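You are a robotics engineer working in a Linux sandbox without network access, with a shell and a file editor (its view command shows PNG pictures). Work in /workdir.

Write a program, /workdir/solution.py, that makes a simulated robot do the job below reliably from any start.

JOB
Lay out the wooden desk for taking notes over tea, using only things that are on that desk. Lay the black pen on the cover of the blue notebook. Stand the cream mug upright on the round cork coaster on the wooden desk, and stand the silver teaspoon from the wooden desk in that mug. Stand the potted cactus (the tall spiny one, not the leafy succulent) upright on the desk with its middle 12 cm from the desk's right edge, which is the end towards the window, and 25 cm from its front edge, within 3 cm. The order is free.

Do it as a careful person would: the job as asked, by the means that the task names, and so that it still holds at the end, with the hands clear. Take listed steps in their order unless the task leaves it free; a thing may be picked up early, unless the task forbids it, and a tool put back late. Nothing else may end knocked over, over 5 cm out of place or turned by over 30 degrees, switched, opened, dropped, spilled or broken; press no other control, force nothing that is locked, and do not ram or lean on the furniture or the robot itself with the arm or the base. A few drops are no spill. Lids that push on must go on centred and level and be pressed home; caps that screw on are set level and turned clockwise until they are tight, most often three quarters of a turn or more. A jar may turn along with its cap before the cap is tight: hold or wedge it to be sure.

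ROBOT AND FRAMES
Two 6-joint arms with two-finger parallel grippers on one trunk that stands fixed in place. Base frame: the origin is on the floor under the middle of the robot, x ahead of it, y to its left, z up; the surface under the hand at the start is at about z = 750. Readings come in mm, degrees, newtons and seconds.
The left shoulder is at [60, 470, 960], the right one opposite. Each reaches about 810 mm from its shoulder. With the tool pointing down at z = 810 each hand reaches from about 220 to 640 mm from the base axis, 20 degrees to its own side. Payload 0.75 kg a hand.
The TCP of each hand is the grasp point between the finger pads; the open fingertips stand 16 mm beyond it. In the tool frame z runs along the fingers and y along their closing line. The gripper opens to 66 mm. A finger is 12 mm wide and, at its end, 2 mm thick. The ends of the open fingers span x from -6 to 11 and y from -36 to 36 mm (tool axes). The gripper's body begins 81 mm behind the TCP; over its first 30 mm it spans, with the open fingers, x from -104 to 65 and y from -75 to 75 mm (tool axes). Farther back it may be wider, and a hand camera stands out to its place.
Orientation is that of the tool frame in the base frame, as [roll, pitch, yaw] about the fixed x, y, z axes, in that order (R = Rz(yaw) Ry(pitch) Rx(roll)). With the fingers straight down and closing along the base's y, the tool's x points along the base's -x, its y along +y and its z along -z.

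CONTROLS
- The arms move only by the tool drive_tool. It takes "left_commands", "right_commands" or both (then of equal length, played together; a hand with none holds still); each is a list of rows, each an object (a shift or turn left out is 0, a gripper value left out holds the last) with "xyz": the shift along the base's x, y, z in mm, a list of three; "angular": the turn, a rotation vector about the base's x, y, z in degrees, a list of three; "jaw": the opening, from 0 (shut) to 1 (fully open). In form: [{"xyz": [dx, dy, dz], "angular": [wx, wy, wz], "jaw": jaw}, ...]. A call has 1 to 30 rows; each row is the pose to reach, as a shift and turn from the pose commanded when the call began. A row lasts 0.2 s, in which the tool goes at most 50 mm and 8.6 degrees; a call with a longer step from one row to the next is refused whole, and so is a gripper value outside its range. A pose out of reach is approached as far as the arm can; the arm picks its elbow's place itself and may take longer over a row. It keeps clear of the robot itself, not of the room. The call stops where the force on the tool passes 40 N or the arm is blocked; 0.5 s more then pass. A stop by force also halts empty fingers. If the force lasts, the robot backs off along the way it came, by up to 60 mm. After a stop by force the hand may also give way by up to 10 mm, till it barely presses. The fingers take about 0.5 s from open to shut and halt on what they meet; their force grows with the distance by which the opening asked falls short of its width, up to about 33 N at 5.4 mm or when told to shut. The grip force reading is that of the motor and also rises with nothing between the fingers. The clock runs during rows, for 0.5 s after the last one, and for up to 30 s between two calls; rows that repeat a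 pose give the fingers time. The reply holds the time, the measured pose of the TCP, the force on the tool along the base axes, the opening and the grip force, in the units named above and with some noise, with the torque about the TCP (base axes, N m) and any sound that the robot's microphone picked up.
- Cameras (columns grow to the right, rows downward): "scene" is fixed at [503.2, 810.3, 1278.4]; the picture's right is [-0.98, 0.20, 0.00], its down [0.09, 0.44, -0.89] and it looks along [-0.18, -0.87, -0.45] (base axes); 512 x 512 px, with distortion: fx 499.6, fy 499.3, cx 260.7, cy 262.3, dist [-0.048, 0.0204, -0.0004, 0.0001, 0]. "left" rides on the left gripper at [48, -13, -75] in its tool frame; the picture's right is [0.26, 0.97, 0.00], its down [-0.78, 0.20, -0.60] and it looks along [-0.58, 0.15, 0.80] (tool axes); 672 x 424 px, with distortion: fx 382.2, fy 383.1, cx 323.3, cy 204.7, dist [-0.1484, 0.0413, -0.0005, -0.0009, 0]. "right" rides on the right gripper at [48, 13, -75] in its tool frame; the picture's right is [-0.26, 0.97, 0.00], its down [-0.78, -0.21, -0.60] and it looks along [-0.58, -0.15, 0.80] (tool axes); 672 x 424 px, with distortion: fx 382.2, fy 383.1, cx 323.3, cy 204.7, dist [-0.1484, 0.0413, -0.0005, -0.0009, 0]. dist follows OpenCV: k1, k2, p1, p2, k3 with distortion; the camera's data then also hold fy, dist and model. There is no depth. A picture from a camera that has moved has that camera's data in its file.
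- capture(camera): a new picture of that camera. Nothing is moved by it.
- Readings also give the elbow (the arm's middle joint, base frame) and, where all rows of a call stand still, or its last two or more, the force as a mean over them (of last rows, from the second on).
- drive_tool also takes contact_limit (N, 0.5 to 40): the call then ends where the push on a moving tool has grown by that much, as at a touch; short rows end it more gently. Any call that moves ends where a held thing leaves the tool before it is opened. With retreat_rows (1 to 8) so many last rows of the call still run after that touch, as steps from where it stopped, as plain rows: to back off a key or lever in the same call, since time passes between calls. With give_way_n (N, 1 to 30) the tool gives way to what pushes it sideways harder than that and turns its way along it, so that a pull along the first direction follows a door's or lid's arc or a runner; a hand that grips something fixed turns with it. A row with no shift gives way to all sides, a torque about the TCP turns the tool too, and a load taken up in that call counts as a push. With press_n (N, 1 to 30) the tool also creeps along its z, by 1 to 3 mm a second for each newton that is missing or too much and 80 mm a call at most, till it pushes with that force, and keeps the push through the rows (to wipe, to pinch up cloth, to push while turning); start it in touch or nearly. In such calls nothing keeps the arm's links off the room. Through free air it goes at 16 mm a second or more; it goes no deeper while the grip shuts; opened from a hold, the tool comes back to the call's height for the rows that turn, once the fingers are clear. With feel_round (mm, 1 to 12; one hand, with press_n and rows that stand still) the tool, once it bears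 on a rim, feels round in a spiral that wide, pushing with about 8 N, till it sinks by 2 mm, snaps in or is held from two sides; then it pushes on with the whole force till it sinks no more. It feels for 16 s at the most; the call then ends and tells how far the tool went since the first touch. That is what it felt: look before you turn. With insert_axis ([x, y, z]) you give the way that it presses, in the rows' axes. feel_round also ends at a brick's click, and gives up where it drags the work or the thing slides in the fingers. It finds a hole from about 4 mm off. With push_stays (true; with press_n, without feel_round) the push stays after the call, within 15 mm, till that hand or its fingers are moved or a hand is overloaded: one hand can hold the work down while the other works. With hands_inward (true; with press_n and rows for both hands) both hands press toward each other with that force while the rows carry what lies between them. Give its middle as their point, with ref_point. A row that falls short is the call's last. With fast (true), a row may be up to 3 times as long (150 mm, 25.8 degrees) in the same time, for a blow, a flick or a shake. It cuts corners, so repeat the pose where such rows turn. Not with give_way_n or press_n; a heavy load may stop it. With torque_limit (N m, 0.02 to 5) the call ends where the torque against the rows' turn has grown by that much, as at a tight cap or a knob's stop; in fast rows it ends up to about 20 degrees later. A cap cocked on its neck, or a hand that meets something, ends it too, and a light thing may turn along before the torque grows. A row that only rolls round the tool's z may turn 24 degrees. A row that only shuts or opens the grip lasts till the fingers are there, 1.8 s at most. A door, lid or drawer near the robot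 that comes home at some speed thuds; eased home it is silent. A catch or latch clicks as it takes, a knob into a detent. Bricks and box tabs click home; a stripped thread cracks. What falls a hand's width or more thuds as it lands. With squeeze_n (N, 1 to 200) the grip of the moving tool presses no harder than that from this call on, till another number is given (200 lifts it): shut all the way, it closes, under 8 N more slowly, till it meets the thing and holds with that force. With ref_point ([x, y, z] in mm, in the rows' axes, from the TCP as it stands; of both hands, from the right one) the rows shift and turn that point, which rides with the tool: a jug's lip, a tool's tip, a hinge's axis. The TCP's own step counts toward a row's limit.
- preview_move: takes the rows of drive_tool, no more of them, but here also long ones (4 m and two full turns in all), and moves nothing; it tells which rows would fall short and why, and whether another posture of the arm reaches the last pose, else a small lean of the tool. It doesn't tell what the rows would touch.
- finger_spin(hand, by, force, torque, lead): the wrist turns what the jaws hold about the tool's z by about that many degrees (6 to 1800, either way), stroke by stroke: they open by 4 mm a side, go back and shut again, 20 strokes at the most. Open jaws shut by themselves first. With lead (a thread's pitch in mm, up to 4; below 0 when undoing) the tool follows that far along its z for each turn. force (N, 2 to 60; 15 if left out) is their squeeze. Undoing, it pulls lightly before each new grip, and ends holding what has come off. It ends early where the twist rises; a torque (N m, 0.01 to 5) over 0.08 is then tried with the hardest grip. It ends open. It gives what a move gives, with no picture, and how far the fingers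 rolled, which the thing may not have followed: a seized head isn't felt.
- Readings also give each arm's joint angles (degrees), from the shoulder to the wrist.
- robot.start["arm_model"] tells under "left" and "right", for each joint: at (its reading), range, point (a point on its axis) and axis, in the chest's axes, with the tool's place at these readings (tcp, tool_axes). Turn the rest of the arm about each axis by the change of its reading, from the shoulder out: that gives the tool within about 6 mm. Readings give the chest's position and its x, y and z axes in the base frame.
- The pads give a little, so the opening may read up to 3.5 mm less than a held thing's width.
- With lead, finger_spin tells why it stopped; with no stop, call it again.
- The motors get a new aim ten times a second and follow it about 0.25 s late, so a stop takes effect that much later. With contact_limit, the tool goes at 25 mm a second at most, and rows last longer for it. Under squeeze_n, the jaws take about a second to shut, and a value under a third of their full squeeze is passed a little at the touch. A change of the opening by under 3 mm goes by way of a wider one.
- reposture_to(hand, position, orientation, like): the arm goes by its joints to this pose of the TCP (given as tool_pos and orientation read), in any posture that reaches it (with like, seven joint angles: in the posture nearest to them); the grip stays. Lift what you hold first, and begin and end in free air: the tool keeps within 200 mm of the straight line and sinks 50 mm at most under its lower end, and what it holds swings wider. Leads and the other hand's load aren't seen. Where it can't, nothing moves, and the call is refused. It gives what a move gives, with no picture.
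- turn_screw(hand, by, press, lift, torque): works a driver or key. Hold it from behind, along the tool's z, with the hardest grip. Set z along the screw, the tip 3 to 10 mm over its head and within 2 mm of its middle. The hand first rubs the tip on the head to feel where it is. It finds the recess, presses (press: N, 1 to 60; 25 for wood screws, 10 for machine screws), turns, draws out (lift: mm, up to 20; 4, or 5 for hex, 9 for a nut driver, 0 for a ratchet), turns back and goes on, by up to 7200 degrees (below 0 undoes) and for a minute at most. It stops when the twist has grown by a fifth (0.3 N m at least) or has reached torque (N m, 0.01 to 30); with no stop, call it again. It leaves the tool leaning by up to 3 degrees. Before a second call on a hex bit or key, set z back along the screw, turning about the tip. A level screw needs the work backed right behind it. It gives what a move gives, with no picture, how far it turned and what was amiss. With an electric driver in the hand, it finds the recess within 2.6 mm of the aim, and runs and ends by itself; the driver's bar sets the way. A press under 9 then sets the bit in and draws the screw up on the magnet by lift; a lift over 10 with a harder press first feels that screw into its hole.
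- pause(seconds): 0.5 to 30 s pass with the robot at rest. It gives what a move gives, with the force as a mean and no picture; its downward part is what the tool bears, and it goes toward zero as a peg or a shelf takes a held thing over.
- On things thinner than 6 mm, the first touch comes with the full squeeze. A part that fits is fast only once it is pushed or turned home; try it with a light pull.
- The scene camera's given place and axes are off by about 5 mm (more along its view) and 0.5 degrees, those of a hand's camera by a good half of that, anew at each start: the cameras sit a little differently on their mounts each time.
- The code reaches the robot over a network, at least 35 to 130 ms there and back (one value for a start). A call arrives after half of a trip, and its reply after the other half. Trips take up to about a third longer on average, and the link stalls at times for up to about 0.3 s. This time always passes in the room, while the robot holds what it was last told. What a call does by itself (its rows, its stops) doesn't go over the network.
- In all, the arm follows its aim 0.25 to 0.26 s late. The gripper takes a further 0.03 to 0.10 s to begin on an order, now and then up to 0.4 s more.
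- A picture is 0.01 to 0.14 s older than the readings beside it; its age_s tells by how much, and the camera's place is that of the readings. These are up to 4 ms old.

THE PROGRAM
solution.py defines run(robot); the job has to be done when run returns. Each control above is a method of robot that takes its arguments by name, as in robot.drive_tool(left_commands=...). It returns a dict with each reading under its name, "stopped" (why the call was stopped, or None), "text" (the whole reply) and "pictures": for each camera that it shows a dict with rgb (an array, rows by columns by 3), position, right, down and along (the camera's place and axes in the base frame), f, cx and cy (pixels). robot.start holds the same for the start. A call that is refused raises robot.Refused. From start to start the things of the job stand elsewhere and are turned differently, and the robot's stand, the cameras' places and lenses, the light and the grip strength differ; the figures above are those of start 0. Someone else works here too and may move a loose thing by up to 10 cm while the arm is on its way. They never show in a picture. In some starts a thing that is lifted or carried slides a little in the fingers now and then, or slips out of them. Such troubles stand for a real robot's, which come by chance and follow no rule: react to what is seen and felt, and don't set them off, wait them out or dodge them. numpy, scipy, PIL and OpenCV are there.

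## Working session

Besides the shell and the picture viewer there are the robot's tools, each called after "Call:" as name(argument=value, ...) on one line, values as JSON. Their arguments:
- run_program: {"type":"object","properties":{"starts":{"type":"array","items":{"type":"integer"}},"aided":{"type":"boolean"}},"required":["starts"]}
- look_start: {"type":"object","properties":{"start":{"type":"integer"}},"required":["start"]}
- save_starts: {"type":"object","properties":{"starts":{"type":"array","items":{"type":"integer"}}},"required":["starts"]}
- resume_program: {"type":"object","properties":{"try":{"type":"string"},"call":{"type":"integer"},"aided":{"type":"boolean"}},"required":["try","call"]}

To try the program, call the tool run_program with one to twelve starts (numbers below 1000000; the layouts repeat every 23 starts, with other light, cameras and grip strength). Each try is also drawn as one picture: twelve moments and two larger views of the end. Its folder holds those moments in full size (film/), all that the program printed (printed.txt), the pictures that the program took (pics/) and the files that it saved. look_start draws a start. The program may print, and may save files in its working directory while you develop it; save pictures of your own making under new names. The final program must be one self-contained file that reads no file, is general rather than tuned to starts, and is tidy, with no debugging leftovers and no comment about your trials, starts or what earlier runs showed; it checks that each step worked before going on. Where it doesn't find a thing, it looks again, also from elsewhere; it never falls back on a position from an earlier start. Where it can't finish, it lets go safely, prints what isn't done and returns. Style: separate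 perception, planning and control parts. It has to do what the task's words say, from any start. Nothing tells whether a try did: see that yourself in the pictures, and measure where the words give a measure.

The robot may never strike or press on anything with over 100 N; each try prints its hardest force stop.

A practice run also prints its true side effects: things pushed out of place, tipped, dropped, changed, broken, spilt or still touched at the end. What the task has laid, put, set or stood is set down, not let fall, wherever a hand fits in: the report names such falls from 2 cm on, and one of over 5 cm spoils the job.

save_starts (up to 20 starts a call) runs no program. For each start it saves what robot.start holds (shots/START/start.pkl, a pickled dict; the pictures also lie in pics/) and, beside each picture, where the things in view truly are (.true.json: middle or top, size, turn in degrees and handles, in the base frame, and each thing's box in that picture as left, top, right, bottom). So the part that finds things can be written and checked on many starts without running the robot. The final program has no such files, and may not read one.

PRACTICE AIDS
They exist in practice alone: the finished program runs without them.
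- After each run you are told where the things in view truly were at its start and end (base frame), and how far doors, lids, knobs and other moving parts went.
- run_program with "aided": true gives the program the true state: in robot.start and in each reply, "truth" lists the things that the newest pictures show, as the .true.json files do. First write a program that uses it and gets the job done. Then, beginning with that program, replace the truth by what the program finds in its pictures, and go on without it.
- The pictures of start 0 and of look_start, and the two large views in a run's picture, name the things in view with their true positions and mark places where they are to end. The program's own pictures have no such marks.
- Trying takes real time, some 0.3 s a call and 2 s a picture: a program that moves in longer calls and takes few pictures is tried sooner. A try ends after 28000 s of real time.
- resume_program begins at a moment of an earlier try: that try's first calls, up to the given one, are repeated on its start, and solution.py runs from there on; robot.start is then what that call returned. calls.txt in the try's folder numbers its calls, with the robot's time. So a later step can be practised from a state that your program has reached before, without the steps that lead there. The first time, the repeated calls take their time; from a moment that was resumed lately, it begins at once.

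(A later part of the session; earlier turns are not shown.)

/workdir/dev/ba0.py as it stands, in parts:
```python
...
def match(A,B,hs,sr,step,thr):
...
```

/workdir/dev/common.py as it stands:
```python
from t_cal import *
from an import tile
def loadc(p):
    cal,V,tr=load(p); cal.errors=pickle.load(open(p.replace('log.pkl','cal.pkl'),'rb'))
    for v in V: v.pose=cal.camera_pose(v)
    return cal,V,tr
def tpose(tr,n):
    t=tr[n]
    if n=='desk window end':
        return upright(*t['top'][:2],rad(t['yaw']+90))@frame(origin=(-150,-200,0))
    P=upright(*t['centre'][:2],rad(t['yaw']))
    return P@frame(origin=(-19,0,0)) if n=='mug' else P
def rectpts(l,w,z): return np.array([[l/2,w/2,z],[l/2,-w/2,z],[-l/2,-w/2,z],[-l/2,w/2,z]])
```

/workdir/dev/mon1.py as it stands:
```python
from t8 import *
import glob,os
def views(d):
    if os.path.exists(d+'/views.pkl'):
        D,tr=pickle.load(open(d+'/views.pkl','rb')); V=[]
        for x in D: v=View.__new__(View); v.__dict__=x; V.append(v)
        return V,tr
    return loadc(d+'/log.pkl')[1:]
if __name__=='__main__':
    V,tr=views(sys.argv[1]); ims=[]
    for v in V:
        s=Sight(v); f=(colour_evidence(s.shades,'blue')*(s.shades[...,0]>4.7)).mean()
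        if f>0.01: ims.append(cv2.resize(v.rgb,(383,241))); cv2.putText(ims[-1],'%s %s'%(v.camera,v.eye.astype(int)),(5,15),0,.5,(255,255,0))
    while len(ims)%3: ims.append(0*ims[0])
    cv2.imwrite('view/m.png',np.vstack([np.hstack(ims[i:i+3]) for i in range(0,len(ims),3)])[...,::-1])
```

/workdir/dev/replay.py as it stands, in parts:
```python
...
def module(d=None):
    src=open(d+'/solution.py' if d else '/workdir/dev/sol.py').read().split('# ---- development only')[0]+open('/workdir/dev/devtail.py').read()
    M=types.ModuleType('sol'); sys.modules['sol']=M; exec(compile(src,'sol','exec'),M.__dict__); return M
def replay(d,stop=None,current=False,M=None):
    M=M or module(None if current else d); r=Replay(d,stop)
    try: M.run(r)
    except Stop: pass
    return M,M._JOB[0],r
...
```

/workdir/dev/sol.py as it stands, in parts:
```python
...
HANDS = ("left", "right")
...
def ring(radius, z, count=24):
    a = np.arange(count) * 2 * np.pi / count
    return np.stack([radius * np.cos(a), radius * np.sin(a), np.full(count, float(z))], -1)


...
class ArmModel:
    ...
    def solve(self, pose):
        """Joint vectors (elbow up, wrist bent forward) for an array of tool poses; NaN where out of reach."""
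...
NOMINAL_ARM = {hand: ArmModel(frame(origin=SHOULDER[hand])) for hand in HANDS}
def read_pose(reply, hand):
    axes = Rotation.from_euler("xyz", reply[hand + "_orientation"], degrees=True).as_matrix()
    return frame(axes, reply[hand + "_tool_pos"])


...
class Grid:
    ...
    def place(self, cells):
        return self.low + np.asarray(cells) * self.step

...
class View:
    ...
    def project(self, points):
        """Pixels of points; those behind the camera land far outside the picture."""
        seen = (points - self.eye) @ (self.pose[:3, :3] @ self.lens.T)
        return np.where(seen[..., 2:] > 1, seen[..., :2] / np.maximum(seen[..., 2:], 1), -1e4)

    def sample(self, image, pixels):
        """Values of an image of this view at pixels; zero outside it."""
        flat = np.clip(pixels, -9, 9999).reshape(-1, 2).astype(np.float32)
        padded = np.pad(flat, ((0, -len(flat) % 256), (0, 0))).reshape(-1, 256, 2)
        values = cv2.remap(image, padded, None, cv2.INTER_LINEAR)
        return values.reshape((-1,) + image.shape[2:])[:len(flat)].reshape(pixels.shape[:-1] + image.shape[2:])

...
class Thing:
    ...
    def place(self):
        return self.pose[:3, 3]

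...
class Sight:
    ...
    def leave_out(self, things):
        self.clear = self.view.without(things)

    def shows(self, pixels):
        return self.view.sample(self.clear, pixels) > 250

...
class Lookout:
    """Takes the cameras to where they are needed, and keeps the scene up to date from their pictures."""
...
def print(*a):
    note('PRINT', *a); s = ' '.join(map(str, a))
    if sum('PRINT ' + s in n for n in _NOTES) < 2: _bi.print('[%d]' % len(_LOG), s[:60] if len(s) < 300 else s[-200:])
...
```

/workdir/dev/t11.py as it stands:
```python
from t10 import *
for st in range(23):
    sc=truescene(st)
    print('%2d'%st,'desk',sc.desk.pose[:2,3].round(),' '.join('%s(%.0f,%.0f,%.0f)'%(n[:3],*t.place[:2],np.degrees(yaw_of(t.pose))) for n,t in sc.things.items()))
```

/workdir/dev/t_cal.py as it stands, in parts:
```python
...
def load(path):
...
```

```bash
cd /workdir && cat src/p8_job.py dev/devtail.py dev/build.sh dev/ed.py dev/n.sh dev/replay.py dev/pic.py dev/t10.py; ls runs | tail -20; df -h . | tail -1
```

```text
# ======================================================================================================
# The job: moving the things
# ======================================================================================================

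ORDER = ("pen", "mug", "spoon", "cactus")
NOT_DONE = {"pen": "the pen does not lie on the notebook", "mug": "the mug does not stand on the coaster",
            "spoon": "the teaspoon does not stand in the mug", "cactus": "the cactus does not stand in its place"}


class Job:
    """Moves the things one by one, and checks each step."""

    TRIES = 7

    def __init__(self, robot):
        self.scene = Scene()
        self.rig = Rig(robot, Calibration(robot.start), self.scene)
        self.arms, self.lookout = self.rig.arms, Lookout(robot, self.rig)

    def spaces(self, hands=HANDS):
        """The room that each of these arms has while the other one rests."""
        return [self.rig.space(hand, posture(other_hand(hand), REST)) for hand in hands]

    def postures(self):
        return {hand: self.arms.joints(hand) for hand in HANDS}

    def plan(self, name):
        """A pick for a thing, and the places halfway to which it is to go first where it lies awkwardly."""
        places = final_places(name, self.scene)
        pick = best_pick(self.spaces(), name, places, self.postures())
        note("plan", name, pick and (pick.hand, round(pick.cost, 2)))
        if pick is None or pick.cost > AWKWARD + 1:
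            halfway = halfway_places(self.spaces(), name, places, self.postures())
            first = halfway and best_pick(self.spaces(), name, halfway, self.postures())
            note("halfway", first and (first.hand, round(first.cost, 2), first.put.goal[:2, 3]))
            if first and (pick is None or first.cost < pick.cost - 1):
                return first, halfway
        if pick is None:
            raise Trouble("there is no way to take it")
        return pick, None

    def approach(self, name, places, pick):
        """Brings the open hand over the thing; gives the pick as a picture from there corrects it."""
        hand = pick.hand
        self.rig.rest(other_hand(hand))
        if not self.lookout.locate(name, [hand], pick.hover):
            raise Trouble("it was not found")
        pick = best_pick(self.spaces([hand]), name, places, self.postures())
        if pick is None or not self.rig.go(hand, pick.hover):
            raise Trouble("there is no way to it")
        note("pick", hand, "tilt", np.degrees(np.arccos(-pick.grasp[2, 2] * .99999)).round(), (inverse(self.scene.things[name].pose) @ pick.grasp)[:3, 3], round(pick.cost, 1))
        expected, sights = self.scene.things[name], [self.lookout.glance(hand)]
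        if not self.scene.confirm(name, sights) or self.lookout.check_bystanders(sights, name):
            raise Trouble("things have been moved")
        return pick._replace(grasp=self.scene.things[name].pose @ inverse(expected.pose) @ pick.grasp)

    def grasp(self, name, pick):
        """Closes in on the thing, grips it and lifts it."""
        rig, hand, handling = self.rig, pick.hand, HANDLING[name]
        ready = backed_off(pick.grasp, 14 if handling.press else 45)
        rig.slide(hand, ready, gap=handling.open_gap)
        rig.settle(hand, ready)
        rig.slide(hand, shifted(pick.grasp, -handling.press * UP), 35, may_touch=True)
        miss = (rig.tool(hand) - pick.grasp)[:3, 3]
        note("grasp miss", miss, miss @ pick.grasp[:3, :3])
        if norm(miss) > 8:
            raise Trouble("the fingers met something on their way")
        if not handling.press:
            self.arms.relax(hand)
        self.arms.set_gap(hand, 0, 5)
        tool = rig.tool(hand)
        off_centre = transform(inverse(tool), [pick.grasp[:3, 3]])[0, 1]
        rig.loads[hand] = Load(name, frame(origin=(0, -off_centre, 0)) @ inverse(tool) @ self.scene.things[name].pose)
        note("gripped", name, self.arms.gap(hand), (tool - pick.grasp)[:3, 3])
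        for shift in pick.lifts:
            self.check_grip(hand)
            rig.slide(hand, shifted(tool, shift), 50)
        self.check_grip(hand)

    def check_grip(self, hand):
        if not self.rig.grips(hand):
            raise Trouble("the fingers do not hold it")

    def carry(self, hand, places):
        """Takes the load to just above the best of the places."""
        for _ in range(2):
            space, load, joints = self.rig.space(hand), self.rig.loads[hand], self.arms.joints(hand)
            for _, put in itertools.islice(plan_puts(space, load.name, load.pose[None], joints[None], np.zeros(1), places), 30):
                path = carry_path(space, joints, put)
                if path is not None:
                    self.arms.follow({hand: path}, 130)
                    self.check_grip(hand)
                    return put
            self.rig.rest(other_hand(hand))
        raise Trouble("there is no way to carry it")

    def lower(self, hand, put):
        """Lowers the load till it is borne; tells whether it came all the way down."""
        if self.rig.loads[hand].name == "spoon":
            self.rig.settle(hand, put.above, 4)
        for height, speed in ((9, 50), (-2, 25)):
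            miss = self.rig.slide(hand, shifted(put.release, height * UP), speed, may_touch=height < 0)
            note("put miss", height, miss)
            self.check_grip(hand)
            if miss[2] > 10:
                return False
        self.arms.relax(hand)
        return True

    def stands_well(self, hand, put):
        """Whether a tall load is seen to stand upright at its place, before it is let go."""
        if self.rig.loads[hand].name in THIN:
            return True
        self.lookout.check_hold(hand, [self.lookout.glance(camera, calibrate=False) for camera in HANDS])
        thing = self.rig.held(hand)
        miss = thing.place - put.goal[:3, 3]
        note("stands", miss, np.degrees(np.arccos(thing.pose[2, 2] * .99999)))
        return thing.pose[2, 2] > np.cos(rad(10)) and norm(miss[:2]) < 7 and miss[2] < 10

    def let_go(self, hand, put):
        name = self.rig.loads[hand].name
        self.arms.set_gap(hand, HANDLING[name].release_gap)
        self.rig.loads[hand], self.scene.things[name] = None, Thing(name, put.goal)
        self.rig.slide(hand, put.away, 50)
        self.arms.set_gap(hand, FULL_GAP, 1)

    def deliver(self, hand, halfway=None):
        """Sets the load down at its final place, or at one of the places halfway, going by pictures of both."""
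        name = self.rig.loads[hand].name
        put = self.carry(hand, halfway or final_places(name, self.scene))
        for _ in range(5):
            if not self.lookout.watch(hand, None if halfway else TARGET[name]):
                raise Trouble(f"the {TARGET[name]} was not found")
            watched, put = put, self.carry(hand, halfway or final_places(name, self.scene))
            if norm((put.above - watched.above)[:3, 3]) > 35 or norm(turn_between(put.above, watched.above)) > rad(25):
                continue
            if self.lower(hand, put) and self.stands_well(hand, put):
                return self.let_go(hand, put)
            self.rig.slide(hand, put.above)
        raise Trouble("it does not come to rest in its place")

    def move(self, name):
        """One go at taking a thing to its place, or halfway."""
        for needed in filter(None, (name, TARGET[name])):
            if needed not in self.scene.things and not self.lookout.search(needed, []):
                raise Trouble(f"the {needed} was not found")
        pick, halfway = self.plan(name)
        pick = self.approach(name, halfway or final_places(name, self.scene), pick)
        self.grasp(name, pick)
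        self.deliver(pick.hand, halfway)

    def put_aside(self, hand):
        """Sets a load down on bare desk, or failing that on whatever is under it."""
        thing = self.rig.held(hand)
        with contextlib.suppress(Trouble):
            self.deliver(hand, free_places(self.rig.space(hand), thing.name, thing.place))
        if self.rig.loads[hand] and self.rig.grips(hand):
            height = min(hull[:, 2].min() for hull in self.rig.held(hand).hulls()) - DESK_Z
            with contextlib.suppress(Trouble):
                self.rig.slide(hand, shifted(self.rig.tool(hand), -height * UP), 25, may_touch=True)

    def recover(self, hand):
        """Empties a hand, opens it and draws it clear."""
        rig = self.rig
        if rig.loads[hand] and rig.grips(hand):
            self.put_aside(hand)
        if rig.loads[hand]:
            thing, rig.loads[hand] = rig.held(hand), None
            self.scene.things[thing.name] = Thing(thing.name, upright(*thing.place[:2], yaw_of(thing.pose)))
            self.arms.set_gap(hand, HANDLING[thing.name].release_gap)
        if rig.space(hand).clearance(self.arms.joints(hand)) < 15:
            rig.slide(hand, backed_off(rig.tool(hand), 55))
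        self.arms.set_gap(hand, FULL_GAP, 1)

    def attempt(self, name, step, *arguments):
        """Runs a step; where it goes wrong, says so and frees the hands."""
        try:
            step(*arguments)
        except Trouble as trouble:
            print(f"{name}: {trouble}")
            for hand in HANDS:
                with contextlib.suppress(Trouble):
                    self.recover(hand)

    def open_steps(self):
        return [name for name in ORDER if not is_done(name, self.scene)]

    def work(self):
        """Works till a last look at every thing shows the job done, or the tries are used up."""
        self.lookout.survey()
        tries, checked = dict.fromkeys(ORDER, 0), set()
        while True:
            to_do = [name for name in self.open_steps() if tries[name] < self.TRIES]
            if "mug" in to_do and "spoon" in to_do:
                to_do.remove("spoon")
            if to_do:
                name = min(to_do, key=lambda name: tries[name] // 3)
                tries[name], checked = tries[name] + 1, set()
                self.attempt(name, self.move, name)
            elif len(checked) < len(ORDER):
                name = next(name for name in ORDER if name not in checked)
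            else:
                return
            if name in self.scene.things:
                self.attempt(name, self.lookout.locate, name)
            checked.add(name)


def run(robot):
    job = Job(robot)
    job.attempt("the job", job.work)
    for hand in HANDS * 2:
        job.attempt("clearing the hands", job.rig.rest, hand)
    for name in job.open_steps():
        print("Not done:", NOT_DONE[name])


# ---- development only
import pickle as _pk, time as _tm, traceback as _tb, builtins as _bi
np.set_printoptions(suppress=True, linewidth=250, precision=2, legacy='1.25')
_LOG, _NOTES, _ECHO, _JOB = [], [], [False], []
_TN = {'mug': 'mug', 'cactus': 'potted cactus', 'notebook': 'notebook', 'coaster': 'coaster', 'pen': 'pen', 'spoon': 'teaspoon'}
_MID = {'mug': (19, 0, 47.5), 'cactus': (0, 0, 61.5), 'notebook': (0, 0, 6.5), 'coaster': (0, 0, 3), 'pen': (0, 0, 5), 'spoon': (0, 0, 6.5)}
def note(*a):
    _NOTES.append('[%d] ' % len(_LOG) + ' '.join(str(x) for x in a))
    if _ECHO[0]: _bi.print(_NOTES[-1])
def print(*a):
    note('PRINT', *a); s = ' '.join(map(str, a))
    if sum('PRINT ' + s in n for n in _NOTES) < 2: _bi.print('[%d]' % len(_LOG), s[:60] if len(s) < 300 else s[-200:])
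def _spy(o, last={}):
    if not _JOB or 'truth' not in o or 'left_tool_pos' not in o: return
    job = _JOB[0].rig
    for t in o['truth']:
        if 'centre' in t and t['name'] in _TN.values() and t['centre'][1] > -700:
            held = [h for h, l in job.loads.items() if l and _TN[l.name] == t['name']]
            if held:
                h = held[0]; l = job.loads[h]; T = job.calibration.arm(h).pose(NOMINAL_ARM[h].solve(read_pose(o, h)))
                e = np.array(t['centre']) - transform(T @ l.pose, [_MID[l.name]])[0]
                note('    TRUE held', l.name, t['centre'], 'off', e.round(1), 'in tool', (e @ T[:3, :3]).round(1), 'tilt', t.get('tilt'), 'believed %.0f' % np.degrees(np.arccos(min(1, (T @ l.pose)[2, 2]))), 'gap', o[h + '_finger_gap'])
            elif t['name'] not in last or norm(np.subtract(last[t['name']], t['centre'])) > 1.8:
                note('    TRUE', t['name'], t['centre'], 'yaw', t['yaw'], 'tilt', t.get('tilt'), 'was', last.get(t['name']))
            else: continue
            last[t['name']] = t['centre']
class _Rec:
    def __init__(s, r): s.r, s.start, s.Refused = r, r.start, r.Refused
    def __getattr__(s, n):
        def f(**k):
            try: o = getattr(s.r, n)(**k)
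            except s.Refused as e:
                _LOG.append((n, k, str(e))); note('REFUSED', n, e); raise
            _LOG.append((n, k, dict(o))); _spy(o); return o
        return f
_init = Job.__init__
def _init2(s, r): _JOB[:] = [s]; _init(s, r)
Job.__init__ = _init2
_run = run
def run(robot):
    t = _tm.process_time()
    try: _run(_Rec(robot))
    except Exception: print(_tb.format_exc())
    _bi.print('cpu %.0f calls %d' % (_tm.process_time() - t, len(_LOG)))
    if type(robot).__name__ == 'Replay': return
    open('notes.txt', 'w').write('\n'.join(_NOTES)); _pk.dump((dict(robot.start), _LOG), open('rec.pkl', 'wb'))
#!/bin/bash
cd /workdir; cat src/p*.py dev/devtail.py > dev/sol.py; cp dev/sol.py solution.py
def sub(path, old, new):
    s=open(path).read(); assert s.count(old)==1,(path,old[:60],s.count(old)); open(path,'w').write(s.replace(old,new))
def between(path,a,b,new):
    s=open(path).read(); i=s.index(a); j=s.index(b,i) if b else len(s); open(path,'w').write(s[:i]+new+s[j:])
P0,P1,P2,P3,P4,P5,P6,P7,P8=['/workdir/src/'+n+'.py' for n in 'p0_head p1_kin p2_view p3_things p4_room p5_plan p6_control p7_look p8_job'.split()]
#!/bin/bash
# n.sh run from to [grep]: notes of calls from..to
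awk -v a=$2 -v b=$3 '{n=$1; gsub(/[][]/,"",n); if (n+0>=a && n+0<=b) print}' /workdir/runs/$1/notes.txt | sed 's/array(//g; s/  */ /g; s/\[ /[/g; s/ \]/]/g; s/np.float64//g' | grep -E "${4:-.}" | cut -c1-${W:-170}
# replays a recorded run through its own solution.py (or the current build): replay(dir, stop_at=None, current=False)
import sys,pickle,types
class Stop(BaseException): pass
class Replay:
    is_replay=True
    class Refused(Exception): pass
    def __init__(s,d,stop=None): s.start,s.log=pickle.load(open(d+'/rec.pkl','rb')); s.i=0; s.stop=stop
    def __getattr__(s,n):
        def f(**k):
            if s.i>=len(s.log) or s.stop is not None and s.i>=s.stop: raise Stop()
            m,_,o=s.log[s.i]; s.i+=1
            if m!=n: print('diverged at',s.i,m,n); raise Stop()
            if isinstance(o,str): raise s.Refused(o)
            return o
        return f
def module(d=None):
    src=open(d+'/solution.py' if d else '/workdir/dev/sol.py').read().split('# ---- development only')[0]+open('/workdir/dev/devtail.py').read()
    M=types.ModuleType('sol'); sys.modules['sol']=M; exec(compile(src,'sol','exec'),M.__dict__); return M
def replay(d,stop=None,current=False,M=None):
    M=M or module(None if current else d); r=Replay(d,stop)
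    try: M.run(r)
    except Stop: pass
    return M,M._JOB[0],r
if __name__=='__main__':
    M,j,r=replay(sys.argv[1]); open(sys.argv[1]+'/notes2.txt','w').write('\n'.join(M._NOTES))
# pic.py run:call ... -> view/p.png
import sys,pickle,numpy as np,cv2,os
ims=[];C={}
for a in sys.argv[1:]:
    r,i=a.split(':'); C[r]=C.get(r) or pickle.load(open('runs/%s/rec.pkl'%r,'rb'))[1]
    (k,p),=C[r][int(i)-1][2]['pictures'].items(); im=cv2.resize(np.array(p['rgb'],np.uint8),(448,283),interpolation=cv2.INTER_AREA); cv2.putText(im,a[9:]+k,(5,15),0,.5,(255,255,0)); ims.append(im)
n=min(len(ims),3)
while len(ims)%n: ims.append(0*ims[0])
cv2.imwrite('view/p.png',np.vstack([np.hstack(ims[i:i+n]) for i in range(0,len(ims),n)])[...,::-1])
# offline planning test on true layouts
from t8 import *
import json,glob
def truescene(st):
    tr={}
    for f in glob.glob(f'shots/{st}/pics/*.true.json')+glob.glob(f'shots/{st+23}/pics/*.true.json'):
        for t in json.load(open(f))['things']:
            if not(t['name']=='coaster' and 'top' in t or t['name']=='teaspoon' and t['centre'][2]>780): tr[t['name']]=t
    sc=Scene(); D=tpose(tr,'desk window end'); sc.desk=Desk(D,[1,1])
    sc.monitor=Thing('monitor',D@upright(500,232,np.arctan2(-.49,.87),0),[block('blue',(-4,0,65),(32,524,380))])
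    for n in TN: sc.things[n]=Thing(n,tpose(tr,TN[n]))
    return sc
def space(h,sc): return Space(h,NOMINAL_ARM[h],sc,arm_spheres(NOMINAL_ARM[other_hand(h)],posture(other_hand(h),REST)))
if __name__=='__main__':
  for st in range(23):
    try: sc=truescene(st)
    except KeyError as e: print(st,'missing',e); continue
    o=[]; t=time.time()
    for n in ORDER:
        S=[space(h,sc) for h in HANDS]; R={h:posture(h,REST) for h in HANDS}
        p=best_pick(S,n,final_places(n,sc),R); pre=''
        if p is None or p.cost>AWKWARD+1:
            hw=halfway_places(S,n,final_places(n,sc),R); f=hw and best_pick(S,n,hw,R)
            pre='[direct %s via %s]'%(p and round(p.cost,1),f and (f.hand[0],round(f.cost,1),f.put.goal[:2,3].round(),f.lifts[-1].round()))
            if f:
                sc.things[n]=Thing(n,f.put.goal); p=best_pick([space(h,sc) for h in HANDS],n,final_places(n,sc),R)
        o.append('%s %s%s'%(n,pre,'NONE' if p is None else '%s %.1f t%2.0f/%2.0f %s%s'%(p.hand[0],p.cost,np.degrees(np.arccos(-p.grasp[2,2])),np.degrees(np.arccos(min(1,-p.put.release[2,2]))),'%3.0f'%(inverse(sc.things[n].pose)@p.grasp@[3,0,16*(n in THIN),1])[0 if n in THIN else 2],'*' if len(p.lifts)>2 else ' ')))
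        sc.things[n]=Thing(n,p.put.goal if p else final_places(n,sc).poses[0])
    print('%2d'%st,' | '.join(o),'%.1fs'%(time.time()-t))
008_start3
008_start4
008_start5
008_start6
008_start7
008_start8
008_start9
009_start0
009_start2
010_start1
010_start19
010_start2
010_start5
010_start7
010_start9
011_start1
011_start5
011_start7
011_start9
012_start0
/dev/vda        252G  2.9G   79G   4% /
```

```bash
cd /workdir && ls -la runs/012_start0 | head -20; cat runs/012_start0/printed.txt | head -30; cat dev/t8.py; cd dev; cd ..; PYTHONPATH=dev python dev/t11.py
```

```text
total 1584
drwxr-xr-x  4 agent agent   4096 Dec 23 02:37 .
drwxr-xr-x 34 agent agent   4096 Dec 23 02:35 ..
-rw-r--r--  1 agent agent   6140 Jan  1  1970 calls.txt
drwxr-xr-x  2 agent agent   4096 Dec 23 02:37 film
-rw-r--r--  1 agent agent 769771 Jan  1  1970 film.png
drwxr-xr-x  2 agent agent   4096 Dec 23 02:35 pics
-rw-r--r--  1 agent agent 735974 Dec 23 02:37 prev.pkl
-rw-r--r--  1 agent agent    328 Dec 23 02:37 printed.txt
-rw-r--r--  1 agent agent  83817 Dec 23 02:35 solution.py
['stopped', 'text', 'right hand would fall short', 'truth', 'pictures'] right hand would fall short: row 17, 18, 19, 20 (row 17: the arm would meet the robot's body; short by 5.0 mm and 0.0 degrees; no clear posture reaches the last pose from here; it does with the tool turned by [2.0, 14.0, -4.0] degrees about the base axes)
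from common import *
TN={'mug':'mug','cactus':'potted cactus','notebook':'notebook','coaster':'coaster','pen':'pen','spoon':'teaspoon'}
def gauge(F,tr):
    A=np.array([F[n].place[:2] for n in TN if F.get(n)]); B=np.array([tpose(tr,TN[n])[:2,3] for n in TN if F.get(n)])
    x=least_squares(lambda x:(A@turn(2,x[2]/500)[:2,:2].T+x[:2]-B).ravel(),np.zeros(3),loss='cauchy',f_scale=2).x
    return upright(x[0],x[1],x[2]/500,0)
if __name__=='__main__':
  for p in sys.argv[1:]:
    cal,V,tr=loadc(p); S=[Sight(v) for v in V if v.camera!='scene']; D=inverse(tpose(tr,'desk window end'))
    def allowed(pl):
        u=pl@D[:2,:2].T+D[:2,3]; return (u>0).all(-1)&(u[...,0]<700)
    F={}; t=time.time()
    for n in TN:
        for s in S: s.leave_out([F[k] for k in('mug','cactus') if F.get(k)])
        F[n]=find_thing(n,S,Grid((130,-620),(880,520),2. if n in('pen','spoon') else 3.),allowed)
    G=gauge(F,tr); print(p,'%.1fs'%(time.time()-t),'gauge',G[:2,3],np.degrees(yaw_of(G)).round(2))
    for n,f in F.items():
        E=inverse(tpose(tr,TN[n]))@G@f.pose
        print('   %-8s'%n,E[:2,3],'%5.0f'%np.degrees(yaw_of(E)),'like %.2f sup %.2f seen %.1f'%(f.likeness,f.support,f.seen),'| rivals',[(round(float(r.likeness),2),round(float(r.support),2)) for _,r in f.rivals if norm(r.place-f.place)>12])Traceback (most recent call last):
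  File "/workdir/dev/t11.py", line 1, in <module>
    from t10 import *
  File "/workdir/dev/t10.py", line 2, in <module>
    from t8 import *
  File "/workdir/dev/t8.py", line 1, in <module>
    from common import *
  File "/workdir/dev/common.py", line 1, in <module>
    from t_cal import *
  File "/workdir/dev/t_cal.py", line 2, in <module>
    from sol import *
  File "/workdir/dev/sol.py", line 11, in <module>
    import cv2
ModuleNotFoundError: No module named 'cv2'
```

```bash
cd /workdir && python dev/t11.py; echo $PYTHONPATH; cat dev/common.py dev/t_cal.py dev/mon2.py
```

```text
[0]  0 desk [ 220.00 -330.00] mug(535,122,-6) cac(656,-153,117) 
[0]  1 desk [ 120.00 -280.00] mug(441,85,98) cac(723,-232,-112) 
[0]  2 desk [ 170.00 -380.00] mug(548,-83,38) cac(706,-323,41) n
[0]  3 desk [ 220.00 -330.00] mug(631,90,-113) cac(677,-183,-178
[0]  4 desk [ 170.00 -330.00] mug(581,-10,-147) cac(572,-268,-82
[0]  5 desk [ 170.00 -380.00] mug(596,64,-77) cac(557,-303,94) n
[0]  6 desk [ 170.00 -230.00] mug(615,113,-155) cac(626,-146,-85
[0]  7 desk [ 120.00 -380.00] mug(547,-133,39) cac(500,-242,-136
[0]  8 desk [ 220.00 -280.00] mug(658,166,177) cac(711,-217,-56)
[0]  9 desk [  29.00 -282.00] mug(637,-240,-77) cac(545,-506,72)
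[0] 10 desk [ 170.00 -430.00] mug(496,-9,-18) cac(715,-299,-162)
[0] 11 desk [ 220.00 -280.00] mug(658,78,149) cac(614,-136,25) n
[0] 12 desk [ 220.00 -380.00] mug(619,-155,104) cac(753,-290,10)
[0] 13 desk [ 220.00 -280.00] mug(617,-91,91) cac(692,-217,109) 
[0] 14 desk [ 170.00 -380.00] mug(589,-58,-41) cac(710,-340,-81)
[0] 15 desk [ 220.00 -330.00] mug(609,55,-67) cac(755,-292,-59) 
[0] 16 desk [ 170.00 -380.00] mug(573,-40,73) cac(541,-275,76) n
[0] 17 desk [ 220.00 -380.00] mug(544,40,-44) cac(611,-307,-60) 
[0] 18 desk [ 220.00 -280.00] mug(686,144,-162) cac(580,-164,79)
[0] 19 desk [ 120.00 -280.00] mug(518,64,113) cac(642,-142,-9) n
[0] 20 desk [ 170.00 -380.00] mug(583,-130,68) cac(597,-306,-44)
[0] 21 desk [ 220.00 -380.00] mug(614,76,-55) cac(700,-312,6) no
[0] 22 desk [ 220.00 -380.00] mug(583,69,-1) cac(642,-244,-100) 
from t_cal import *
from an import tile
def loadc(p):
    cal,V,tr=load(p); cal.errors=pickle.load(open(p.replace('log.pkl','cal.pkl'),'rb'))
    for v in V: v.pose=cal.camera_pose(v)
    return cal,V,tr
def tpose(tr,n):
    t=tr[n]
    if n=='desk window end':
        return upright(*t['top'][:2],rad(t['yaw']+90))@frame(origin=(-150,-200,0))
    P=upright(*t['centre'][:2],rad(t['yaw']))
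    return P@frame(origin=(-19,0,0)) if n=='mug' else P
def rectpts(l,w,z): return np.array([[l/2,w/2,z],[l/2,-w/2,z],[-l/2,-w/2,z],[-l/2,w/2,z]])
import sys,pickle,time; sys.path.insert(0,'/workdir/dev')
from sol import *
np.set_printoptions(suppress=True,linewidth=200,precision=2,floatmode='fixed',sign=' ')
def load(path):
    log,start=pickle.load(open(path,'rb')); cal=Calibration(start); V=[]
    pics=[(h,start['pictures'][h]) for h in HANDS]+[(c,r['pictures'][c]) for c,s,r in log]
    for c,p in pics:
        v=View(c,p)
        if c!='scene':
            T=v.stated@inverse(cal.stated_mount[c]); v.joints=NOMINAL_ARM[c].solve(T)
            for s in(-1,1): v.hide(transform(T,finger_corners(66,s)),16)
        V.append(v)
    tr={}
    for t in start['truth']+[t for c,s,r in log for t in r['truth']]:
        if t['name']=='coaster' and 'top' in t: continue
        tr[t['name']]=t
    return cal,V,tr
if __name__=='__main__':
  for p in sys.argv[1:]:
    cal,V,tr=load(p); t=time.time(); cal.learn(V)
    E=np.vstack([np.einsum('nij,nj->ni',w,cal._land(*a)[0]-cal._land(*b)[0]) for a,b,w in cal.matches])
    u=np.r_[[57.3]*6,1,1,1,[57.3]*3]; u=np.r_[u,u[6:],u,u[6:],u[6:]]; sd=np.sqrt(np.diag(np.linalg.inv(cal.normal)))*u; e=cal.errors*u
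    print(p,'%.1fs'%(time.time()-t),len(E),np.median(abs(E),0),(norm(E)<.6).mean().round(2),'scene',sum(len(w) for a,b,w in cal.matches if 'scene' in(a[0].camera,b[0].camera)))
    print('  L',e[:17],'\n  R',e[18:35],'S',e[36:]); 
    if p==sys.argv[1]: print('  sd',sd)
    pickle.dump(cal.errors,open(p.replace('log.pkl','cal.pkl'),'wb'))
from mon1 import *
import sol; sol._ECHO[0]=True
for d in sys.argv[1:]:
    V,tr=views(d); t=time.time(); sol._bi.print(d[5:],end=' ')
    find_monitor([Sight(v) for v in V if v.camera!='scene' or os.environ.get('S')],Desk(tpose(tr,'desk window end'),0))
print(time.time()-t)
```

View /workdir/runs/011_start5/film.png

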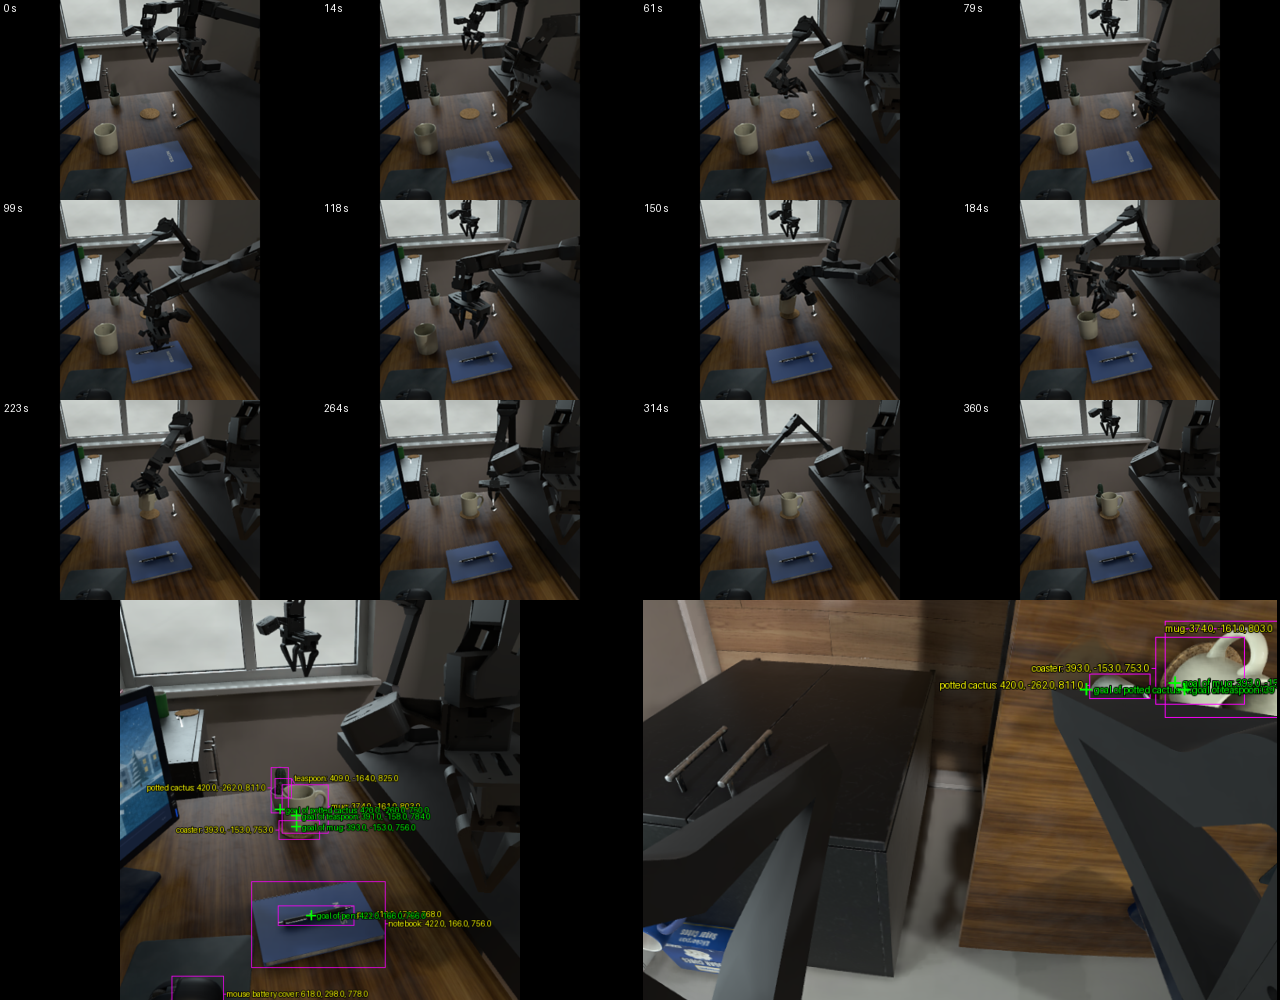

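```bash
cd /workdir && cat > /tmp/a.py <<'E'
import pickle,glob,re,collections
seen=collections.Counter(); ex={}
for d in sorted(glob.glob('runs/01[01]_*')+glob.glob('runs/00[89]_*')):
    try: st,log=pickle.load(open(d+'/rec.pkl','rb'))
    except Exception as e: continue
    for i,(n,k,o) in enumerate(log):
        if isinstance(o,str): key=('REF',re.sub(r'[-\d.]+','#',o)[:150]); seen[key]+=1; ex[key]=(d,i+1); continue
        if n!='drive_tool': continue
        for line in o['text'].split('\n'):
            if re.match(r'(time|left_|right_|chest)',line): continue
            key=re.sub(r'[-\d.]+','#',line)[:330]; seen[key]+=1; ex[key]=(d,i+1,[x for x in o if not re.match(r'(time|left_|right_|chest|truth|text|pict)',x)],o['stopped'])
for k,v in seen.most_common(): print(v,k,ex[k])
E
python /tmp/a.py
```

```text
535 right joints allow a turn about the tool's z of: [#, #] ('runs/011_start9', 174, ['stopped', "right joints allow a turn about the tool's z of", 'stops so far'], None)
417 left joints allow a turn about the tool's z of: [#, #] ('runs/011_start9', 173, ['stopped', "left joints allow a turn about the tool's z of", 'stops so far'], None)
123 stops so far: #, the hardest at # N ('runs/011_start9', 174, ['stopped', "right joints allow a turn about the tool's z of", 'stops so far'], None)
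7 right hand out of reach, approached as far as the arm can: row # (row #: the arm would meet the robot's body; short by # mm and # degrees) ('runs/011_start7', 171, ['stopped', 'right hand out of reach, approached as far as the arm can', "right joints allow a turn about the tool's z of", 'stops so far'], None)
6 ('REF', 'row # steps farther than a row can; nothing moved') ('runs/011_start7', 148)
5 stopped in row # (right hand): the force on the tool passed its limit at # N (the readings are from after the stop); the commanded pose is now the measured one ('runs/011_start9', 97, ['stopped', "right joints allow a turn about the tool's z of", 'stops so far', 'stopped in row 1 (right hand)'], 'stopped in row 1 (right hand): the force on the tool passed its limit at 43 N (the readings are from after the stop); the commanded pose is now the measured one')
3 right hand out of reach, approached as far as the arm can: row # (row #: the arm is stretched; short by # mm and # degrees) ('runs/011_start7', 184, ['stopped', 'right hand out of reach, approached as far as the arm can', "right joints allow a turn about the tool's z of", 'stops so far'], None)
1 stopped in row # (right hand): the held thing left the tool; the commanded pose is now the measured one ('runs/009_start2', 105, ['stopped', "right joints allow a turn about the tool's z of", 'stopped in row 8 (right hand)'], 'stopped in row 8 (right hand): the held thing left the tool; the commanded pose is now the measured one')
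1 left hand out of reach, approached as far as the arm can: row # (row #: the arm would meet the robot's body; short by # mm and # degrees) ('runs/011_start1', 333, ['stopped', 'left hand out of reach, approached as far as the arm can', "left joints allow a turn about the tool's z of"], None)
```

```bash
cd /workdir && W=200 dev/n.sh 011_start1 0 999 'relocate coaster|PRINT' | head -20; W=200 dev/n.sh 011_start5 0 999 'relocate coaster|PRINT' | head; cat > /tmp/a.py <<'E'
import sys; sys.path.insert(0,'dev')
from sol import *
import pickle,builtins
st,log=pickle.load(open('runs/011_start5/rec.pkl','rb'))
for n,k,o in log[:9]:
    if n=='drive_tool':
        for h in HANDS: builtins.print(h,o[h+'_joint angles'],np.degrees(NOMINAL_ARM[h].solve(read_pose(o,h))))
builtins.print([k for k in log[1][2]])
E
python /tmp/a.py
```

```text
[23] relocate coaster [390. -23. 750.] [([389.7, -22.3, 750.]), 0.64, 0.77, 3.46), ([389.7, -22.3, 750.]), 0.39, 0.77, 3.46)]
[58] PRINT mug: things have been moved
[80] relocate coaster [390. -22. 750.] [([390. , -24.5, 750.]), 0.13, 0.27, 0.64)]
[82] relocate coaster [390. -22. 750.] [([389.9, -23.6, 750.]), 0.16, 0.31, 1.35), ([389.9, -23.6, 750.]), 0.1, 0.31, 1.35), ([385.4, -8.5, 750.]), 0.02, 0.08, 1.24), ([414.7, 9.6, 750.]), 0.01, 0.04,
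[84] relocate coaster [390. -22. 750.] [([389.5, -23.1, 750.]), 0.16, 0.32, 2.05), ([389.5, -23.1, 750.]), 0.14, 0.32, 2.05), ([387., -11., 750.]), 0.03, 0.09, 1.95), ([375.7, -15.3, 750.]), 0.03, 0.0
[84] PRINT mug: the coaster was not found
[117] relocate coaster [390. -22. 750.] [([391.2, -26. , 750.]), 0.13, 0.26, 0.6)]
[119] relocate coaster [390. -22. 750.] [([389.9, -23.6, 750.]), 0.15, 0.3, 1.15), ([389.9, -23.6, 750.]), 0.08, 0.3, 1.15), ([379.9, -28.4, 750.]), 0.03, 0.09, 1.24), ([347.9, -15.7, 750.]), 0.01, 0.
[121] relocate coaster [390. -22. 750.] [([389.7, -22.8, 750.]), 0.15, 0.31, 1.91), ([389.7, -22.8, 750.]), 0.13, 0.31, 1.91), ([375.9, -28.1, 750.]), 0.03, 0.09, 1.8), ([372.3, -0.4, 750.]), 0.03, 0.
[121] PRINT mug: the coaster was not found
[185] relocate coaster [390. -22. 750.] [([389.9, -23.5, 750.]), 0.17, 0.35, 0.85), ([381.4, -14.9, 750.]), 0.03, 0.1, 0.78), ([341.5, -30.5, 750.]), 0.01, 0.04, 1.05)]
[187] relocate coaster [390. -22. 750.] [([390.2, -23.4, 750.]), 0.15, 0.3, 1.49), ([366.3, -33.3, 750.]), 0.01, 0.06, 1.56), ([340.7, -30.7, 750.]), 0.01, 0.04, 1.65), ([447.9, 33.5, 750.]), 0.01, 0.
[189] relocate coaster [390. -22. 750.] [([389.9, -23.1, 750.]), 0.15, 0.3, 2.12), ([389.7, -23. , 750.]), 0.08, 0.3, 2.11), ([365.9, -15.1, 750.]), 0.02, 0.06, 2.09), ([457.8, -2.8, 750.]), 0.01, 0.0
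[189] PRINT mug: the coaster was not found
[225] relocate coaster [390. -22. 750.] [([390.2, -24. , 750.]), 0.16, 0.32, 0.71)]
[227] relocate coaster [390. -22. 750.] [([390.2, -23.8, 750.]), 0.14, 0.28, 1.2)]
[230] relocate coaster [390. -22. 750.] [([389.9, -23.3, 750.]), 0.14, 0.28, 1.88), ([389.9, -23.4, 750.]), 0.08, 0.29, 1.86), ([368. , -6.6, 750.]), 0.02, 0.08, 1.34)]
[230] PRINT mug: the coaster was not found
[262] relocate coaster [390. -22. 750.] [([390.2, -23.1, 750.]), 0.17, 0.34, 0.75)]
[264] relocate coaster [390. -22. 750.] [([390.2, -22.8, 750.]), 0.16, 0.33, 1.4)]
[23] relocate coaster [390. -154. 750.] [([390.5, -154. , 750.]), 0.73, 0.84, 6.53), ([390.5, -154. , 750.]), 0.42, 0.84, 6.53)]
[72] relocate coaster [390. -154. 750.] [([390.5, -156.5, 750.]), 0.33, 0.85, 0.46), ([390.5, -156.5, 750.]), 0.32, 0.85, 0.46), ([366.2, -174. , 750.]), 0.02, 0.05, 0.62), ([393.5, -199. , 750.]), 0.
[73] PRINT mug: there is no way to carry it
[119] relocate coaster [390. -156. 750.] [([391.8, -153.5, 750.]), 0.5, 0.73, 0.75), ([391.7, -153.2, 750.]), 0.36, 0.73, 0.75), ([360.8, -156. , 750.]), 0.07, 0.11, 0.82), ([369.4, -146.3, 750.]), 0.
left [4.2, -8.8, 0.0, 107.9, 4.5, 66.1, -147.1] [ -4.14  -8.82 107.88  -4.62  66.15 147.11]
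right [4.1, -9.1, 0.0, 108.6, 4.6, 65.2, -147.1] [   4.13   -9.    108.61    4.63   65.23 -147.14]
left [20.9, -6.7, 0.0, 85.9, -24.0, 110.8, -90.6] [-20.91  -6.72  85.86  23.94 110.83  90.53]
right [21.1, -6.8, 0.0, 85.9, -23.9, 110.7, -90.2] [ 21.06  -6.76  85.84 -23.88 110.76 -90.13]
left [26.9, -2.9, 0.0, 86.7, -5.3, 87.6, -68.2] [-26.93  -2.94  86.68   5.31  87.62  68.2 ]
right [26.5, -2.8, 0.0, 86.2, -5.2, 88.4, -68.8] [ 26.5   -2.83  86.18  -5.14  88.46 -68.78]
['stopped', 'text', 'taken', 'truth', 'pictures']
```

```bash
cd /workdir && cat > /tmp/a.py <<'E'
import sys; sys.path.insert(0,'dev')
from replay import *
import numpy as np, cv2
M=module('runs/011_start1'); S=[]
g=M.Lookout.glance
def g2(s,h,calibrate=True):
    x=g(s,h,calibrate); S.append((len(M._LOG),x)); return x
M.Lookout.glance=g2
M,j,r=replay('runs/011_start1',84,M=M)
c=j.scene.things['coaster']; ims=[]
for i,s in S[-4:]:
    s.leave_out([j.scene.things['mug']])
    o=[]
    for rr in (44,56):
        px=s.view.project(c.place+M.ring(rr,6 if rr<50 else 0,90)); sh=s.shows(px)
        if sh.any(): v=s.view.sample(s.shades,px)[sh]; o.append((sh.sum(),np.percentile(v,[15,50,85],axis=0).T.round(2).tolist()))
    print(i,s.view.camera,*o,sep='\n   ')
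    u,v=s.view.project(c.place[None])[0].astype(int); im=cv2.copyMakeBorder(s.view.rgb,200,200,200,200,0)[max(v+60,0):v+340,max(u+60,0):u+340]; ims.append(cv2.resize(im,(320,320)))
cv2.imwrite('view/q.png',(255*(np.hstack(ims)[...,::-1]/255.)**.7).astype(np.uint8))
E
time python /tmp/a.py
```

```text
[58] mug: things have been moved
[84] mug: the coaster was not found
78
   left
   (2, [[4.15, 4.2, 4.25], [0.17, 0.18, 0.19], [0.34, 0.36, 0.38]])
   (6, [[3.22, 3.27, 3.49], [0.3, 0.31, 0.34], [0.41, 0.44, 0.45]])
80
   right
   (53, [[3.46, 3.71, 3.92], [0.19, 0.21, 0.23], [0.37, 0.41, 0.45]])
   (61, [[2.7, 2.9, 3.09], [0.29, 0.34, 0.4], [0.26, 0.47, 0.57]])
82
   right
   (63, [[3.62, 3.97, 4.13], [0.18, 0.2, 0.23], [0.34, 0.38, 0.42]])
   (67, [[2.84, 3.4, 4.41], [-0.02, 0.22, 0.36], [-0.04, 0.29, 0.48]])
84
   right
   (60, [[3.67, 3.94, 4.07], [0.18, 0.2, 0.21], [0.36, 0.38, 0.42]])
   (66, [[2.92, 3.11, 3.28], [0.22, 0.29, 0.34], [0.13, 0.36, 0.47]])
real	0m41.993s
user	0m46.175s
sys	0m0.652s
```

View /workdir/view/q.png

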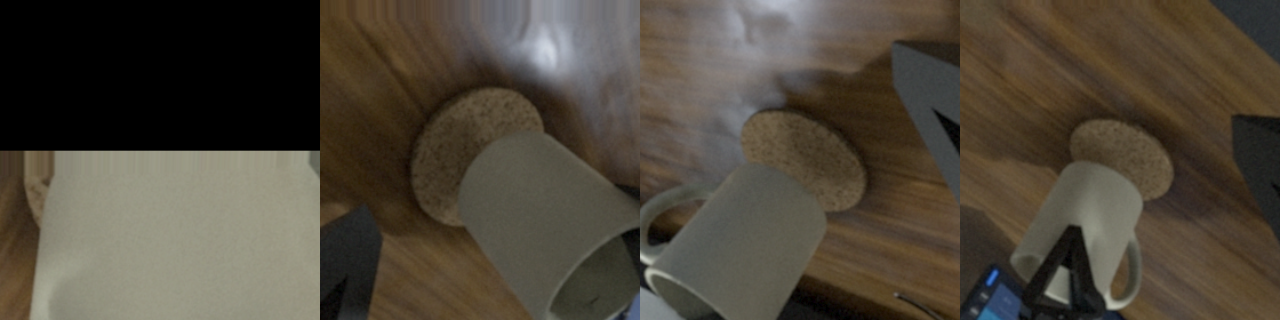

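```bash
cd /workdir && cat dev/mon0.py dev/mon1.py | head -40; ls runs/*/rec.pkl runs/*/log.pkl runs/*/*.pkl | sort -u | tr '\n' ' '; ls shots | wc -l
```

```text
# collects the survey sights of recorded runs for monitor / desk tests
from replay import *
import glob,os
for d in sys.argv[1:]:
    M=module(d); got={}
    def ts(self,sights): got['s']=sights; raise Stop()
    M.Scene.take_stock=ts
    M,j,r=replay(d,M=M)
    V=[s.view for s in got['s']]+[v for v in j.rig.calibration.views if v.camera=='scene']
    tr={t['name']:t for o in [r.start]+[l[2] for l in r.log[:25]] for t in o['truth']}
    pickle.dump(([v.__dict__ for v in V],tr),open(d+'/views.pkl','wb')); print(d,len(V))
from t8 import *
import glob,os
def views(d):
    if os.path.exists(d+'/views.pkl'):
        D,tr=pickle.load(open(d+'/views.pkl','rb')); V=[]
        for x in D: v=View.__new__(View); v.__dict__=x; V.append(v)
        return V,tr
    return loadc(d+'/log.pkl')[1:]
if __name__=='__main__':
    V,tr=views(sys.argv[1]); ims=[]
    for v in V:
        s=Sight(v); f=(colour_evidence(s.shades,'blue')*(s.shades[...,0]>4.7)).mean()
        if f>0.01: ims.append(cv2.resize(v.rgb,(383,241))); cv2.putText(ims[-1],'%s %s'%(v.camera,v.eye.astype(int)),(5,15),0,.5,(255,255,0))
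    while len(ims)%3: ims.append(0*ims[0])
    cv2.imwrite('view/m.png',np.vstack([np.hstack(ims[i:i+3]) for i in range(0,len(ims),3)])[...,::-1])
runs/004_start0/log.pkl runs/005_start0/log.pkl runs/005_start23/log.pkl runs/005_start46/log.pkl runs/007_start46/log.pkl runs/008_start1/cal.pkl runs/008_start1/log.pkl runs/008_start10/cal.pkl runs/008_start10/log.pkl runs/008_start11/cal.pkl runs/008_start11/log.pkl runs/008_start12/cal.pkl runs/008_start12/log.pkl runs/008_start2/cal.pkl runs/008_start2/log.pkl runs/008_start3/cal.pkl runs/008_start3/log.pkl runs/008_start4/cal.pkl runs/008_start4/log.pkl runs/008_start5/cal.pkl runs/008_start5/log.pkl runs/008_start6/cal.pkl runs/008_start6/log.pkl runs/008_start7/cal.pkl runs/008_start7/log.pkl runs/008_start8/cal.pkl runs/008_start8/log.pkl runs/008_start9/cal.pkl runs/008_start9/log.pkl runs/009_start0/rec.pkl runs/009_start2/rec.pkl runs/011_start1/rec.pkl runs/011_start1/views.pkl runs/011_start5/rec.pkl runs/011_start5/views.pkl runs/011_start7/rec.pkl runs/011_start7/views.pkl runs/011_start9/rec.pkl runs/011_start9/views.pkl runs/012_start0/prev.pkl 40
```

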